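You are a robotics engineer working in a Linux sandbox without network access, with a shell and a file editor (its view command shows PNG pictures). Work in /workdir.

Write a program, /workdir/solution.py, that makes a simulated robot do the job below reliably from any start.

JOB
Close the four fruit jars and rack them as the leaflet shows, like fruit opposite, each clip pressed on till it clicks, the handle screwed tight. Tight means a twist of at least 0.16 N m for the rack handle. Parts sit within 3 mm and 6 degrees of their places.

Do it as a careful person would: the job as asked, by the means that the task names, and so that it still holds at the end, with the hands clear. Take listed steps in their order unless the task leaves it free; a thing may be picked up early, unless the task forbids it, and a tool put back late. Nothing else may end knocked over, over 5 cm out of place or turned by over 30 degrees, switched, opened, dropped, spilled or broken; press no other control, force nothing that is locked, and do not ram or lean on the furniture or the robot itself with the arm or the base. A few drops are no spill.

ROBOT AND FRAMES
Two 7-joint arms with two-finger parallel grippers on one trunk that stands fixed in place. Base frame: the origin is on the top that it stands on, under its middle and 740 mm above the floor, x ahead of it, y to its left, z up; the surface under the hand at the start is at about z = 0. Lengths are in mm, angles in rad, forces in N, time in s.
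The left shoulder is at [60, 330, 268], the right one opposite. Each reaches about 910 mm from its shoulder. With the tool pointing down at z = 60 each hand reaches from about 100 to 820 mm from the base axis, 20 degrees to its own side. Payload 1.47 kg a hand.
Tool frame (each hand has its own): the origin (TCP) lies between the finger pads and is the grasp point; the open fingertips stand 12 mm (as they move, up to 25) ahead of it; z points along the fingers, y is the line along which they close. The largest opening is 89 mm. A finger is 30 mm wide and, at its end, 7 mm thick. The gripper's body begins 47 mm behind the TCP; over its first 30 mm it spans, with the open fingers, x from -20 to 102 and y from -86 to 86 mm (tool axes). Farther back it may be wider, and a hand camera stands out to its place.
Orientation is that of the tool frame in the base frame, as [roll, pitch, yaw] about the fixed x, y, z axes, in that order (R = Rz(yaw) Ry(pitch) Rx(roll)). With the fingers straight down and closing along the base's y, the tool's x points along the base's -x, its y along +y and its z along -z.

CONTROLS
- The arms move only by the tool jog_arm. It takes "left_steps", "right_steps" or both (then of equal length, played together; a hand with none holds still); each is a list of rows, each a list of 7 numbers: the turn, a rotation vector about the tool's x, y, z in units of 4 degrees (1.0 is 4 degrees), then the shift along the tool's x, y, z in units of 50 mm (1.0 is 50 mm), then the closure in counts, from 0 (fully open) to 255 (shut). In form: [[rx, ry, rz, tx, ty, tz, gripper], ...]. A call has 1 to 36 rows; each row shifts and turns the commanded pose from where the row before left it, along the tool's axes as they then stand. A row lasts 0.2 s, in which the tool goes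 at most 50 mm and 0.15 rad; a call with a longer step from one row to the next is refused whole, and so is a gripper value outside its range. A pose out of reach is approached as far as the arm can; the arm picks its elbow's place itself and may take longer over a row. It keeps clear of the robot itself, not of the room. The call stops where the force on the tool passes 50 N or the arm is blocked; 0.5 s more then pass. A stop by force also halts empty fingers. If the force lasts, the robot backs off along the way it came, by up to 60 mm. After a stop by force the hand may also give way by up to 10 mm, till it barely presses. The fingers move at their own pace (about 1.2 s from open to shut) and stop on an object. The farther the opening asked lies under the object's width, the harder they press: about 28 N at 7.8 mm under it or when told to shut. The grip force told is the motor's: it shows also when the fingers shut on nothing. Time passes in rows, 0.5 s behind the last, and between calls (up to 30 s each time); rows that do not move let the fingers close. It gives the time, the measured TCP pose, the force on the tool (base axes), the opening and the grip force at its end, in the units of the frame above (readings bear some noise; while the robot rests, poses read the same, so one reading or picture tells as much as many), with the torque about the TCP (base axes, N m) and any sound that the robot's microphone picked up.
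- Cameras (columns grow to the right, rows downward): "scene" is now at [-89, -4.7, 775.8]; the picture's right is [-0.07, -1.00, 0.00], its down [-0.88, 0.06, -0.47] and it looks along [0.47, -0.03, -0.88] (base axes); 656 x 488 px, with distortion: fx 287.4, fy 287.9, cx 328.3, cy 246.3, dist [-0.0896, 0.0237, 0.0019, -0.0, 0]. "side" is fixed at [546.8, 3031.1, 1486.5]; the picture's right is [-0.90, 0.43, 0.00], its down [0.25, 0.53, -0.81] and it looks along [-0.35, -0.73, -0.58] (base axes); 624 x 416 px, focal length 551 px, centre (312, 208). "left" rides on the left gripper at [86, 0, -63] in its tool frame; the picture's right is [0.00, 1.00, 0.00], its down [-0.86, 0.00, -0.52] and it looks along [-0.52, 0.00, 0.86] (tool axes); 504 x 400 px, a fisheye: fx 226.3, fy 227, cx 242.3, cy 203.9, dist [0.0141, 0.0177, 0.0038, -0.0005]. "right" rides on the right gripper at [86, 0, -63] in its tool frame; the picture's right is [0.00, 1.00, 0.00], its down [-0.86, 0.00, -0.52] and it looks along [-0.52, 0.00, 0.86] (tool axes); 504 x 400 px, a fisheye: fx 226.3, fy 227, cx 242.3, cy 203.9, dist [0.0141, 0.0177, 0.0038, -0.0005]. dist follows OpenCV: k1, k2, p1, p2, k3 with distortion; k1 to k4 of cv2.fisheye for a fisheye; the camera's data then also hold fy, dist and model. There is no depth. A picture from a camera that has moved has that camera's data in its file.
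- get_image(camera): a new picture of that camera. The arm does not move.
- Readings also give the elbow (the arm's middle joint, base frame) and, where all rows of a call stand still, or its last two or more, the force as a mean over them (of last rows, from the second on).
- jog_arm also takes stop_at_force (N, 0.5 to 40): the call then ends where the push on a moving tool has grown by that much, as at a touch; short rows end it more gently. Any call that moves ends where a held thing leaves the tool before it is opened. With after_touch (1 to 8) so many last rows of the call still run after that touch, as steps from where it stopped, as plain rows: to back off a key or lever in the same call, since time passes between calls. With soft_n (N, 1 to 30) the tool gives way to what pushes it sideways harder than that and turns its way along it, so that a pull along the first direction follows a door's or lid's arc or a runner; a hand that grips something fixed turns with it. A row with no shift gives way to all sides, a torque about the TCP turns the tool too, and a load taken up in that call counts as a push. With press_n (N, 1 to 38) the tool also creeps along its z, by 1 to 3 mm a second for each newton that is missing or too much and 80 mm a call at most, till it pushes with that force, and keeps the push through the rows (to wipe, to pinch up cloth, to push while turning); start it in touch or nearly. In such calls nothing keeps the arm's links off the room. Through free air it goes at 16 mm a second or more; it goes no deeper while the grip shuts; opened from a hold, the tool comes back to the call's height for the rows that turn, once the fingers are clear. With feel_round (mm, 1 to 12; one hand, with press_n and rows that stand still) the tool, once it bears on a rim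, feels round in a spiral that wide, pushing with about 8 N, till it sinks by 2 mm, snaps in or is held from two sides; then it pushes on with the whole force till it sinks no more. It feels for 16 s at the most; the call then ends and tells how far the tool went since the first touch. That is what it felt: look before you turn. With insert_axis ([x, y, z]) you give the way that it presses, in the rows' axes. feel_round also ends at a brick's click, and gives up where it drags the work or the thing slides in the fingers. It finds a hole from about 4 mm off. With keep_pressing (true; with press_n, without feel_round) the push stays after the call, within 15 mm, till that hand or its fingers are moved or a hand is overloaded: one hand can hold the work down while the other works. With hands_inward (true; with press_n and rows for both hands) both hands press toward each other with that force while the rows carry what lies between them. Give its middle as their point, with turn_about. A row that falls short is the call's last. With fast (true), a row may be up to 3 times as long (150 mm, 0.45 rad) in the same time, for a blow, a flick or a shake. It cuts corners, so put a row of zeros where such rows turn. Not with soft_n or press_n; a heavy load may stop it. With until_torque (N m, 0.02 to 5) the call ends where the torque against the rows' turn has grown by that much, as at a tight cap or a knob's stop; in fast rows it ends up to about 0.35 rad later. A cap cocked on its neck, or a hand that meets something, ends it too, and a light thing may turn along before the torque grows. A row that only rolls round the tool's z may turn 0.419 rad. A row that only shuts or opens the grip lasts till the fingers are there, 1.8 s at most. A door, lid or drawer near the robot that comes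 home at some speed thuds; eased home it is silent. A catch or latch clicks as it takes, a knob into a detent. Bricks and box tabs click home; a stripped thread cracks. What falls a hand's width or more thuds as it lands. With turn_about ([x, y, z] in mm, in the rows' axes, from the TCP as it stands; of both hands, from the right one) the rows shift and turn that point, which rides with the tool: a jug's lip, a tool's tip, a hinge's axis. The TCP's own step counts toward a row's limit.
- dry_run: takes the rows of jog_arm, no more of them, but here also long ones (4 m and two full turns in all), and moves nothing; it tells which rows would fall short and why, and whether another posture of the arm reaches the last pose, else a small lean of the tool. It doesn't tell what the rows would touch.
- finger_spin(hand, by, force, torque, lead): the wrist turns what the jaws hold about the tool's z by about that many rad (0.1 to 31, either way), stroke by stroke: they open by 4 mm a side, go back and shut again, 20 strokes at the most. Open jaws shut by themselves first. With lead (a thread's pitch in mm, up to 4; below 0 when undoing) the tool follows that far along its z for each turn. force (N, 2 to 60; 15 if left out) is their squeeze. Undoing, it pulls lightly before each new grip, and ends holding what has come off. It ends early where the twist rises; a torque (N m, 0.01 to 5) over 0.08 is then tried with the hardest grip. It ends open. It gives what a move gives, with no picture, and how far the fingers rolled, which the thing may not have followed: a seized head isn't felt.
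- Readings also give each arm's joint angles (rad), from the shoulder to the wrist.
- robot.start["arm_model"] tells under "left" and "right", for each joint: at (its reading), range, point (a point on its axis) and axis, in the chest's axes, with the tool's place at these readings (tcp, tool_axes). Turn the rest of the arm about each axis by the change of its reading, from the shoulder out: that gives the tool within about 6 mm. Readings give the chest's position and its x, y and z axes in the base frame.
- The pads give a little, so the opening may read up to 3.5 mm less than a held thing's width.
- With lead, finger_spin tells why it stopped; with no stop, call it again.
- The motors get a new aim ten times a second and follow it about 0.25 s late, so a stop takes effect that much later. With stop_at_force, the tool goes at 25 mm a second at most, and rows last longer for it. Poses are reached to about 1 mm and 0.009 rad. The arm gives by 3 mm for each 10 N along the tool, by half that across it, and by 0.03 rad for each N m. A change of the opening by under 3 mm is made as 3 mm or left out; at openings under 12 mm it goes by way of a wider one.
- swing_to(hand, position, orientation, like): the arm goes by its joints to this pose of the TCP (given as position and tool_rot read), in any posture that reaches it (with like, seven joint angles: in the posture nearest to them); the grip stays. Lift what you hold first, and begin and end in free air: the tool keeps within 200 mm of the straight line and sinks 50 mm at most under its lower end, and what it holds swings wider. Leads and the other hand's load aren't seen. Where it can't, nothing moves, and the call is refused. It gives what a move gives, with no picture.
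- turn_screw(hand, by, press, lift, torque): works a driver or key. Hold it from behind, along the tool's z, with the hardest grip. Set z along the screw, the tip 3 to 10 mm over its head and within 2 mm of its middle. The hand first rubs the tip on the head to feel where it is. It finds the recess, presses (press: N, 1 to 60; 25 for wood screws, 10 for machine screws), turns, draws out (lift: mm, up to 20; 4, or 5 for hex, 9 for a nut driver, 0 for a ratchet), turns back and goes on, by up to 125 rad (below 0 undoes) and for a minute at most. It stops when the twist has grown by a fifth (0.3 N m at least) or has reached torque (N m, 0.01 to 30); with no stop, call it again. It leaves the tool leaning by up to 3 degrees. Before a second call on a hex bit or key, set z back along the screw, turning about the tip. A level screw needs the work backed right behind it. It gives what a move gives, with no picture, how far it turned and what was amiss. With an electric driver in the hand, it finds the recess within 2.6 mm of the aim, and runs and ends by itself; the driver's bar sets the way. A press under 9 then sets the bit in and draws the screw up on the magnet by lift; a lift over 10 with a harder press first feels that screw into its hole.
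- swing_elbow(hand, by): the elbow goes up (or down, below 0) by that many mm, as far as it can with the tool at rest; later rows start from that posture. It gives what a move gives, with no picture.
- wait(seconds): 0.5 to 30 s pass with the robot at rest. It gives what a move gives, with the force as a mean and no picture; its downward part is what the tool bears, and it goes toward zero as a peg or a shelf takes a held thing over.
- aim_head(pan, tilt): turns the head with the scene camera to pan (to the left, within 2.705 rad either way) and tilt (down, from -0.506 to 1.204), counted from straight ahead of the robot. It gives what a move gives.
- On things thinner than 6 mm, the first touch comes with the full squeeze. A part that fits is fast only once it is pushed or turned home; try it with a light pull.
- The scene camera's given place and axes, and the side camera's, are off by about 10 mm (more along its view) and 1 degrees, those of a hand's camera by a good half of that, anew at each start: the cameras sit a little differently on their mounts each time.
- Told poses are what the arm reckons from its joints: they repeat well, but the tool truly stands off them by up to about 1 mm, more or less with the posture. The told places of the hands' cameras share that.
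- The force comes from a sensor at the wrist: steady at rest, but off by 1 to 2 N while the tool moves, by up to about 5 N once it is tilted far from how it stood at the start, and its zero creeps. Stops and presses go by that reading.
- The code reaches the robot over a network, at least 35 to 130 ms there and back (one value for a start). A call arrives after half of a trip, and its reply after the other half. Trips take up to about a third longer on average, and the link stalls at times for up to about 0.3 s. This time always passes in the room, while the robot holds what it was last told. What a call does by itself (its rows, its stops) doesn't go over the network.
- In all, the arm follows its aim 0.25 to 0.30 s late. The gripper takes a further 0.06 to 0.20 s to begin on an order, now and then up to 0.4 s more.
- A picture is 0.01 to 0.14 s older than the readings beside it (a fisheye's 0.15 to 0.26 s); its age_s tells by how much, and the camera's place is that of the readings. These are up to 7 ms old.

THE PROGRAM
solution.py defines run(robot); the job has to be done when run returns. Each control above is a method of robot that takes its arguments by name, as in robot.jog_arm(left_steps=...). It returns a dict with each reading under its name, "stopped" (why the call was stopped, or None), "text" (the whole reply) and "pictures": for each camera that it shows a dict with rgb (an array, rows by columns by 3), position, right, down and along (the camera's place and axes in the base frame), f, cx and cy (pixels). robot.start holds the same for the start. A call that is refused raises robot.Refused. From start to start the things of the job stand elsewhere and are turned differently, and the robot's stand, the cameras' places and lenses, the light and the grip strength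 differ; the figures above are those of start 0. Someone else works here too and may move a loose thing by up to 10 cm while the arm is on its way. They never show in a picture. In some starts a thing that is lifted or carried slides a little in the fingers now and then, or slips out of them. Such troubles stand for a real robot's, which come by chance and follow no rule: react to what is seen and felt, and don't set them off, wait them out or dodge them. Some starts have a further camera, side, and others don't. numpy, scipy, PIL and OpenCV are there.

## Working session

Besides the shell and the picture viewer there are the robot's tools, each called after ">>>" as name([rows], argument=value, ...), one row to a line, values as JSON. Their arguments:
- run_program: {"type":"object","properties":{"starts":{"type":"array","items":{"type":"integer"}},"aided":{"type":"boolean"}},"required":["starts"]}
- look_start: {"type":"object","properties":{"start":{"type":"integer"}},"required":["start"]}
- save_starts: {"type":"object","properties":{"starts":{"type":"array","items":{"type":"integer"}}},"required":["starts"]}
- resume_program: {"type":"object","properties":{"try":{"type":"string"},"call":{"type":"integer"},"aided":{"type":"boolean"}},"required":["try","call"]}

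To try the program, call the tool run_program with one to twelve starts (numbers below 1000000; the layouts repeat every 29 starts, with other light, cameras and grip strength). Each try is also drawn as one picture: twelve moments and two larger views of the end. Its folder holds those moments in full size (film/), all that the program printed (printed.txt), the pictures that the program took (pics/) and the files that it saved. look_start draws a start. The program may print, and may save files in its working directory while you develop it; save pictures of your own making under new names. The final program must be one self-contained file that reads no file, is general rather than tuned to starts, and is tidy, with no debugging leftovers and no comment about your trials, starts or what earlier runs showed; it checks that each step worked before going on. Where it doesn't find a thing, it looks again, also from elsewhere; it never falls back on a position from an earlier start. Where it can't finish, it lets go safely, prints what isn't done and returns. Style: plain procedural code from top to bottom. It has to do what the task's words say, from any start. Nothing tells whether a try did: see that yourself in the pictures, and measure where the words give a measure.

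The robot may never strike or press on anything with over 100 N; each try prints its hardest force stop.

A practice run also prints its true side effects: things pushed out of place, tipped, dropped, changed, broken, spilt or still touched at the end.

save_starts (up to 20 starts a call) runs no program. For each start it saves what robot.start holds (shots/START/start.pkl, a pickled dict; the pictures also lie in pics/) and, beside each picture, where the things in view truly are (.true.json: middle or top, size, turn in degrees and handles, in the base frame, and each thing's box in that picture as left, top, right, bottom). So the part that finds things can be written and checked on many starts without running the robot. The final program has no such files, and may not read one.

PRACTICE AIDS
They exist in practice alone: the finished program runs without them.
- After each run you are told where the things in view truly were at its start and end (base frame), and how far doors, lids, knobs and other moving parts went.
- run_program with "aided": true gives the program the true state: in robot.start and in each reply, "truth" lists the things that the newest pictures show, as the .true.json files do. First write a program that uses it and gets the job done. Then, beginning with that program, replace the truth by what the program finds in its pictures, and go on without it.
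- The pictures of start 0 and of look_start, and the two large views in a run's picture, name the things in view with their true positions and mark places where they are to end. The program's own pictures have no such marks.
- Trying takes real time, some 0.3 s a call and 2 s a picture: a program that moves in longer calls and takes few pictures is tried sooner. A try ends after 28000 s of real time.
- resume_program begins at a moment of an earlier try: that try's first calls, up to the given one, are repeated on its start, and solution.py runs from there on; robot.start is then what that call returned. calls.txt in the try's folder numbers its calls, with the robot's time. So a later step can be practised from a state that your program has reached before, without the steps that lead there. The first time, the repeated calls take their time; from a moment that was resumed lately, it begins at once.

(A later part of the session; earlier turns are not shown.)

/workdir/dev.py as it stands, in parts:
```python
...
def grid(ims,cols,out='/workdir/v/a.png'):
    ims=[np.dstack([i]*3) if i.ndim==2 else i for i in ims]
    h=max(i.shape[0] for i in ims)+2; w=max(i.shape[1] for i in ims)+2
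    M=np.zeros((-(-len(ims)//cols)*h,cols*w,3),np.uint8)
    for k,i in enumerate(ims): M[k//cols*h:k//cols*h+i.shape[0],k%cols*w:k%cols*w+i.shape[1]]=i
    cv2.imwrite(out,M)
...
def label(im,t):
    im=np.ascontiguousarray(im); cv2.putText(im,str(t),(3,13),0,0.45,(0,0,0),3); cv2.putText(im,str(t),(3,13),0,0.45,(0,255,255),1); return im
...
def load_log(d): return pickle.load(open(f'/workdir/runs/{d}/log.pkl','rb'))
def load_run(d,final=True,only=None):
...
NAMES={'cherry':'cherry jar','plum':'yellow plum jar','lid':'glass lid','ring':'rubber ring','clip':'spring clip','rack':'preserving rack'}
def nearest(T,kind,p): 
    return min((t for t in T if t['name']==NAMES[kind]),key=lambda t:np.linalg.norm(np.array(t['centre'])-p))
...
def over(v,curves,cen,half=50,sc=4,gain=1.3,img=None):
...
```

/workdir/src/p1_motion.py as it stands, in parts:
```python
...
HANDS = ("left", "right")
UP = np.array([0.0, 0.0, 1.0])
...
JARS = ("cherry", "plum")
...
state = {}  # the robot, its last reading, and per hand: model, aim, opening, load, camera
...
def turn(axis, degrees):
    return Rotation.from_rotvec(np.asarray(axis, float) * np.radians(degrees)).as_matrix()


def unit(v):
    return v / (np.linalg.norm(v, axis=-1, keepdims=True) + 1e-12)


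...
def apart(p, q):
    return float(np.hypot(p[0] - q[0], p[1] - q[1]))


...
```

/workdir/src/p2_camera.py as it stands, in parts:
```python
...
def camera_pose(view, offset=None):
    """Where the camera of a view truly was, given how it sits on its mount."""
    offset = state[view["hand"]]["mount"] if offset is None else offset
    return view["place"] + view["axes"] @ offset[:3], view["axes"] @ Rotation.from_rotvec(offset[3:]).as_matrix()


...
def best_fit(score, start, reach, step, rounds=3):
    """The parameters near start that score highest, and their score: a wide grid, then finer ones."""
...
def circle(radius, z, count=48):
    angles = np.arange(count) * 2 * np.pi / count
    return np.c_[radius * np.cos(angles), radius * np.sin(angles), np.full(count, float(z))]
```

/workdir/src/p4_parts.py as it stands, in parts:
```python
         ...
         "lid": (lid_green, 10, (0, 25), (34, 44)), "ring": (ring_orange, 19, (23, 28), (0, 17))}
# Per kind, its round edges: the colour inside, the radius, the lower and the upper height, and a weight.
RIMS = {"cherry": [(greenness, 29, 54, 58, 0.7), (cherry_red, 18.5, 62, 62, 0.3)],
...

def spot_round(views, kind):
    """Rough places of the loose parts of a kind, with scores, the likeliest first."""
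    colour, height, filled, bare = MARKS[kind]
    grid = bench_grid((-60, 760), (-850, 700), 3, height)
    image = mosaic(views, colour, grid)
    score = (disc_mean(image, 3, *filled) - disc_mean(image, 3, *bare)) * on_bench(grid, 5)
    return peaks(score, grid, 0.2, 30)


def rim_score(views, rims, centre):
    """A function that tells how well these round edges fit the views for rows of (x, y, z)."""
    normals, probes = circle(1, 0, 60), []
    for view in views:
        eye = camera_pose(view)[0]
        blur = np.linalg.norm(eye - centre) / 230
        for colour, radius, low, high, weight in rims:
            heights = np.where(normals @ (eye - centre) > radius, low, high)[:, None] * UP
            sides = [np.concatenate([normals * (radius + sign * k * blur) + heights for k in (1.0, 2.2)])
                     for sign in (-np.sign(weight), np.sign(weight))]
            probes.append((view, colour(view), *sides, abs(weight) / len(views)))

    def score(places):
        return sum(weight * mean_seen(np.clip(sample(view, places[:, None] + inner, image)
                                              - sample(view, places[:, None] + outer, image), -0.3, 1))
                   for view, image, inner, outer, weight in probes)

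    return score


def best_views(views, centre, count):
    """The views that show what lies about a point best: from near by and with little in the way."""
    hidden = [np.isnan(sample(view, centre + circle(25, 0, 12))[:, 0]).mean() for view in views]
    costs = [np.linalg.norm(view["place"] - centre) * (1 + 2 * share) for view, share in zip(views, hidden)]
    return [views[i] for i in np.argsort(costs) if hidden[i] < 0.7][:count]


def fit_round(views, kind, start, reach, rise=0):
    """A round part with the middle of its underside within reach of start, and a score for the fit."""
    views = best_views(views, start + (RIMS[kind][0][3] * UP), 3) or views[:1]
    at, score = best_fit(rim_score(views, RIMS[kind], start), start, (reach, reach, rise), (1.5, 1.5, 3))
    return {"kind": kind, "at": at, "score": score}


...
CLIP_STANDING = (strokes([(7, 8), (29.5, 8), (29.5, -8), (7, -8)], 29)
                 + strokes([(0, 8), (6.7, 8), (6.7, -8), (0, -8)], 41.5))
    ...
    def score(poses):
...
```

View /workdir/v/a.png

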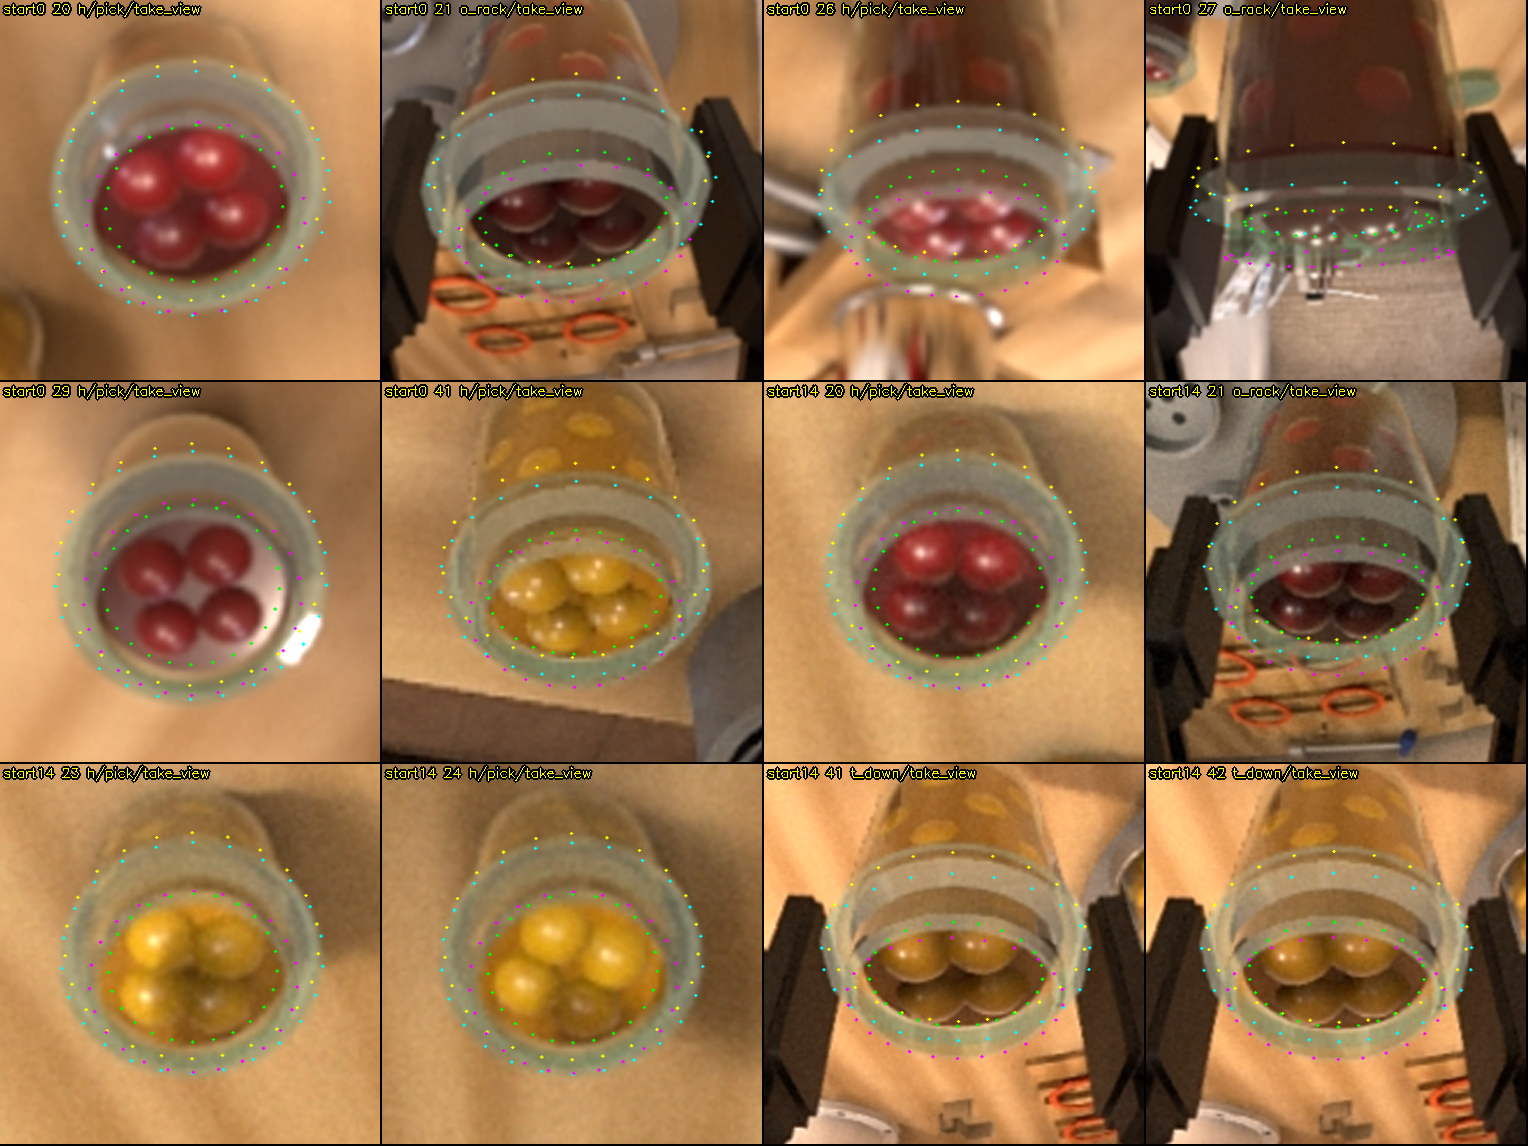

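```bash
cd /workdir && python - <<'EOF'
s=open('src/p4_parts.py').read()
a=s.index('# Per kind, its round edges'); b=s.index('def spot_round')
s=s[:a]+'''# Per kind, its round edges: a colour, whether that lies inside (1) or outside (-1), a weight, and the circles
# (radius, height) of which the edge is the outline (1) or the gap that they leave (-1).
FLANGE = (greenness, 1, 0.4, 1, [(29, 54), (29, 59), (22, 69)])
MOUTH = [(19.5, 59.5), (19.5, 69)]
RIMS = {"cherry": [FLANGE, (cherry_red, 1, 0.6, -1, MOUTH)],
        "plum": [FLANGE, (plum_yellow, 1, 0.6, -1, MOUTH)],
        "lid": [(greenness, 1, 1.0, 1, [(28.3, 1), (28.3, 13.5)])],
        "ring": [(ring_orange, 1, 0.5, 1, [(28.5, 0), (28.5, 3)]), (ring_orange, -1, 0.5, -1, [(22.7, 0), (22.7, 3)])],
        "plate": [(paleness, 1, 1.0, 1, [(97, 0), (97, 5)])],
        "foot": [(paleness, 1, 1.0, 1, [(10.5, 12.5)])]}


'''+s[b:]
a=s.index('def rim_score'); b=s.index('    def score(places):')
s=s[:a]+'''def rim_score(views, rims, centre):
    """A function that tells how well these round edges fit the views for rows of (x, y, z)."""
    normals, probes = circle(1, 0, 60), []
    for view in views:
        for colour, inside, weight, outline, circles in rims:
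            radii, heights = np.array(circles, float).T
            eye = camera_pose(view)[0] - centre - heights.mean() * UP
            chosen = (outline * (radii - np.outer((normals @ eye - radii.mean()) / eye[2], heights))).argmax(1)
            edge = normals * radii[chosen, None] + heights[chosen, None] * UP
            blur = np.linalg.norm(eye) / 230
            sides = [np.concatenate([edge + normals * sign * k * blur for k in (1.0, 2.2)]) for sign in (-inside, inside)]
            probes.append((view, colour(view), *sides, weight / len(views)))

'''+s[b:]
s=s.replace("best_views(views, start + (RIMS[kind][0][3] * UP), 3)","best_views(views, start + 55 * UP * (kind in JARS), 3)")
open('src/p4_parts.py','w').write(s)
EOF
cat > t11.py <<'EOF'
exec(open('dev.py').read())
import collections,copy
ZC={'cherry':35,'plum':35,'lid':7,'ring':1.75}
def samples(runs):
    S=[]
    for d in runs:
        V=load_run(d); L=load_log(d); mounts=dict(L['mounts'])
        for v in V:
            if not v['truth'] or v['n']<2: continue
            v['mounts']=mounts; v['rays']={h:state[h].get('rays') for h in HANDS}; v['run']=d
            p,r=v['pose']
            for kind in ZC:
                for t in v['truth']:
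                    if t['name']!=NAMES[kind] or t['tilt']>2: continue
                    c=np.array(t['centre'])-ZC[kind]*UP; q=(np.array(t['centre'])-p)@r
                    if kind=='ring': c[2]={18:16,70:68}.get(t['centre'][2],c[2])
                    covered_=any(apart(u['centre'],c)<10 and 5<u['centre'][2]-t['centre'][2]<45 for u in v['truth'])
                    if covered_: continue
                    if v['load'] and v['load']['kind']==kind and np.linalg.norm(q)<50: S.append((kind,'hand',v,c))
                    elif 'pick' in v['tag'] and np.hypot(*q[:2])<35 and q[2]<140: S.append((kind,'hover',v,c))
                    elif 'overview' in v['tag'] and apart(c,v['place'])<230: S.append((kind,'far',v,c))
                    elif v['tag'] in('add_round/take_view',) and np.hypot(*q[:2])<35: S.append((kind,'placed',v,c))
    return S
def use(v):
    for h in HANDS: state[h]['mount']=v['mounts'][h]; state[h]['rays']=v['rays'][h]
def errors(S,rims=None,zfit=False):
    E=collections.defaultdict(list)
    for kind,case,v,c in S:
        use(v); R=rims(kind) if rims else RIMS[kind]
        if zfit: b,s=best_fit(rim_score([v],R,c),c,(0,0,9),(1,1,1),2); E[kind,case].append([b[2]-c[2],0,s]); continue
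        b,s=best_fit(rim_score([v],R,c),c,(6,6,0),(1.5,1.5,1.5),2); t=unit((camera_pose(v)[0]-c)*(1,1,0)); E[kind,case].append([(b-c)@t,(b-c)@np.cross(UP,t),s])
    for k in sorted(E): e=np.array(E[k]); print('  ',k,len(e),'to cam %.1f+-%.1f side %.1f+-%.1f score %.2f min %.2f'%(e[:,0].mean(),e[:,0].std(),e[:,1].mean(),e[:,1].std(),e[:,2].mean(),e[:,2].min()))
if __name__=='__main__':
    S=samples(['029_start0','029_start5','029_start14']); J=[s for s in S if s[0] in JARS]
    print('all'); errors(S)
    print('flange'); errors(J,lambda k:RIMS[k][:1]); print('mouth'); errors(J,lambda k:RIMS[k][1:])
    print('z'); errors([s for s in S if s[1]=='hand'],zfit=True)
EOF
python t11.py
```

```text
all
   ('cherry', 'far') 27 to cam -0.4+-2.0 side 0.4+-1.2 score 0.62 min 0.26
   ('cherry', 'hand') 8 to cam -2.0+-1.6 side -0.1+-1.4 score 0.30 min 0.09
   ('cherry', 'hover') 7 to cam -0.6+-1.0 side 0.3+-1.3 score 0.64 min 0.39
   ('cherry', 'placed') 6 to cam -0.2+-0.5 side 0.2+-1.1 score 0.61 min 0.39
   ('lid', 'far') 58 to cam -0.3+-1.8 side 0.5+-1.9 score 0.80 min 0.66
   ('lid', 'hand') 8 to cam 0.1+-1.0 side 1.0+-1.0 score 0.70 min 0.63
   ('lid', 'hover') 8 to cam 0.7+-1.3 side 0.6+-1.1 score 0.62 min 0.55
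   ('lid', 'placed') 7 to cam -3.2+-2.1 side 0.8+-0.9 score 0.42 min 0.36
   ('plum', 'far') 22 to cam -0.5+-1.7 side 0.2+-1.5 score 0.68 min 0.38
   ('plum', 'hand') 6 to cam -2.1+-1.0 side 0.4+-1.3 score 0.34 min 0.19
   ('plum', 'hover') 9 to cam -1.0+-0.4 side 0.1+-0.7 score 0.69 min 0.62
   ('plum', 'placed') 5 to cam -0.7+-1.0 side 0.1+-1.0 score 0.48 min 0.36
   ('ring', 'far') 48 to cam 0.7+-1.5 side 0.5+-1.0 score 0.79 min 0.56
   ('ring', 'hand') 8 to cam -0.9+-0.9 side 0.4+-1.5 score 0.68 min 0.62
   ('ring', 'hover') 8 to cam -0.9+-0.6 side -0.5+-0.9 score 0.73 min 0.67
   ('ring', 'placed') 8 to cam -1.2+-0.5 side 0.0+-1.5 score 0.68 min 0.62
flange
   ('cherry', 'far') 27 to cam -0.2+-2.0 side 0.4+-1.2 score 0.25 min 0.09
   ('cherry', 'hand') 8 to cam -1.9+-1.7 side -0.2+-1.3 score 0.20 min 0.09
   ('cherry', 'hover') 7 to cam -0.5+-0.8 side 0.4+-1.3 score 0.28 min 0.20
   ('cherry', 'placed') 6 to cam -0.2+-0.6 side 0.2+-1.0 score 0.19 min 0.15
   ('plum', 'far') 22 to cam -0.5+-1.8 side 0.2+-1.5 score 0.25 min 0.05
   ('plum', 'hand') 6 to cam -2.1+-0.8 side 0.2+-1.1 score 0.20 min 0.12
   ('plum', 'hover') 9 to cam -0.7+-0.6 side -0.0+-0.7 score 0.28 min 0.23
   ('plum', 'placed') 5 to cam -0.5+-0.6 side 0.0+-1.0 score 0.21 min 0.17
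mouth
   ('cherry', 'far') 27 to cam -0.2+-2.3 side 1.2+-2.7 score 0.38 min 0.09
   ('cherry', 'hand') 8 to cam 0.3+-3.0 side -2.2+-4.3 score 0.10 min 0.00
   ('cherry', 'hover') 7 to cam -0.7+-1.4 side -0.2+-2.3 score 0.37 min 0.12
   ('cherry', 'placed') 6 to cam -0.3+-0.5 side 0.1+-1.1 score 0.42 min 0.25
   ('plum', 'far') 22 to cam -0.5+-1.7 side 0.3+-1.8 score 0.44 min 0.24
   ('plum', 'hand') 6 to cam -2.7+-1.2 side -0.1+-2.1 score 0.16 min 0.07
   ('plum', 'hover') 9 to cam -1.2+-0.6 side 0.1+-0.7 score 0.41 min 0.38
   ('plum', 'placed') 5 to cam -0.5+-1.1 side -0.5+-1.6 score 0.28 min 0.16
z
   ('cherry', 'hand') 8 to cam 0.9+-0.6 side 0.0+-0.0 score 0.22 min 0.07
   ('lid', 'hand') 8 to cam -0.1+-0.8 side 0.0+-0.0 score 0.59 min 0.53
   ('plum', 'hand') 6 to cam 1.5+-0.9 side 0.0+-0.0 score 0.26 min 0.13
   ('ring', 'hand') 8 to cam 1.4+-1.5 side 0.0+-0.0 score 0.51 min 0.29
```

```bash
cd /workdir && cat > t12.py <<'EOF'
exec(open('t11.py').read().split("if __name__")[0])
S=samples(['029_start0','029_start5'])
ims=[]
for kind,case,cnt in(('ring','hand',2),('ring','placed',2),('lid','hand',2),('lid','placed',2)):
    Q=[s for s in S if s[:2]==(kind,case)]
    for _,_,v,c in (Q[0],Q[-1]):
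        use(v); dist=np.linalg.norm(c-v['place']); half=int(46/dist*227)
        C=[c+circle(28.5,0,16),c+circle(22.7,3,16)] if kind=='ring' else [c+circle(28.3,0,16),c+circle(28.3,14,16)]
        ims.append(label(over(v,C,c+5*UP,half,190/half,1.3),f"{v['run'][4:]} {v['n']} {kind} {case}"))
for d,ns in(('029_start0',(81,82,83)),('029_start5',(100,))):
    V=load_run(d,only=lambda n,e:n in ns if d.endswith('t0') else ('clip' in e['tag'] and 'bring' in e['tag']))
    for v in V[-1:] if d.endswith('5') else V:
        p,r=v['pose']; t=nearest(v['truth'],'clip',p+r[:,2]*40); c=np.array(t['centre'])-21*UP; dist=np.linalg.norm(c+25*UP-v['place']); half=int(50/dist*227)
        C=np.concatenate([q for q,_ in CLIP_STANDING])[::2]@turn(UP,t['yaw']).T+c
        ims.append(label(over(v,[C],c+25*UP,half,190/half,1.3),f"{d[4:]} {v['n']} {v['tag'][-20:]}"))
grid(ims,4)
R=[s for s in S if s[0]=='ring' and s[1] in('hover','placed')]
for which,rs in((0,(28,28.5,29,29.5)),(1,(22.2,22.7,23.2,23.7))):
    for rad in rs:
        sc=[]
        for _,_,v,c in R:
            use(v); o=RIMS['ring'][which]; sc.append(best_fit(rim_score([v],[(*o[:4],[(rad,0),(rad,3)])],c),c,(3,3,0),(1,1,1),2)[1])
        print(which,rad,np.round(np.mean(sc),3))
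EOF
python t12.py
```

```text
0 28 0.338
0 28.5 0.394
0 29 0.405
0 29.5 0.368
1 22.2 0.285
1 22.7 0.323
1 23.2 0.354
1 23.7 0.358
```

View /workdir/v/a.png

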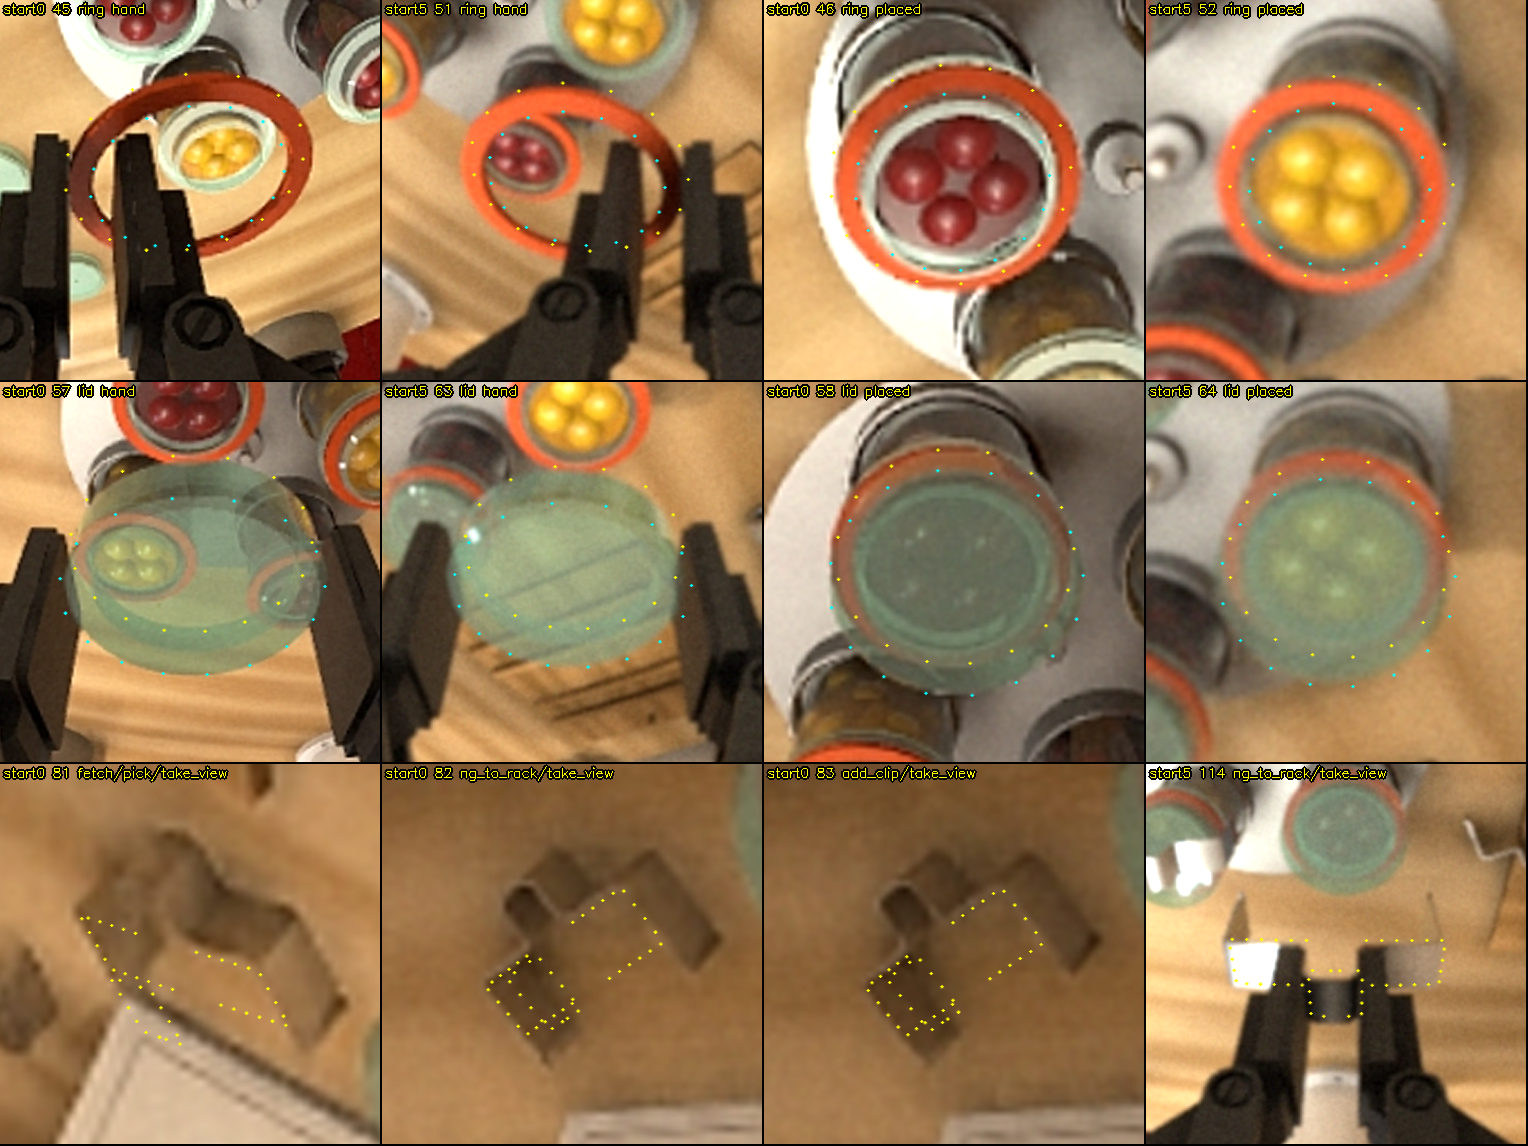

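```bash
cd /workdir && ls && wc -l src/*.py log.py
```

```text
c0.npy
cal1.py
cam.py
dbg1.py
dev.py
ev.py
kin.py
log.py
m1.py
m2.py
m3.py
m4.py
m5.py
m6.py
mk.sh
mont.py
pics
runs
shots
solution.py
src
start0
summ.py
t1.py
t10.py
t11.py
t12.py
t2.py
t3.py
t4.py
t5.py
t6.py
t7.py
t8.py
t9.py
v
x1.py
x10.py
x11.py
x12.py
x13.py
x14.py
x15.py
x16.py
x2.py
x3.py
x4.py
x5.py
x6.py
x7.py
x8.py
x9.py
xlib.py
xw.py
xw2.py
  429 src/p1_motion.py
  156 src/p2_camera.py
  172 src/p3_room.py
  351 src/p4_parts.py
  208 src/p5_survey.py
  315 src/p6_carry.py
  208 src/p7_job.py
   61 log.py
 1900 total
```

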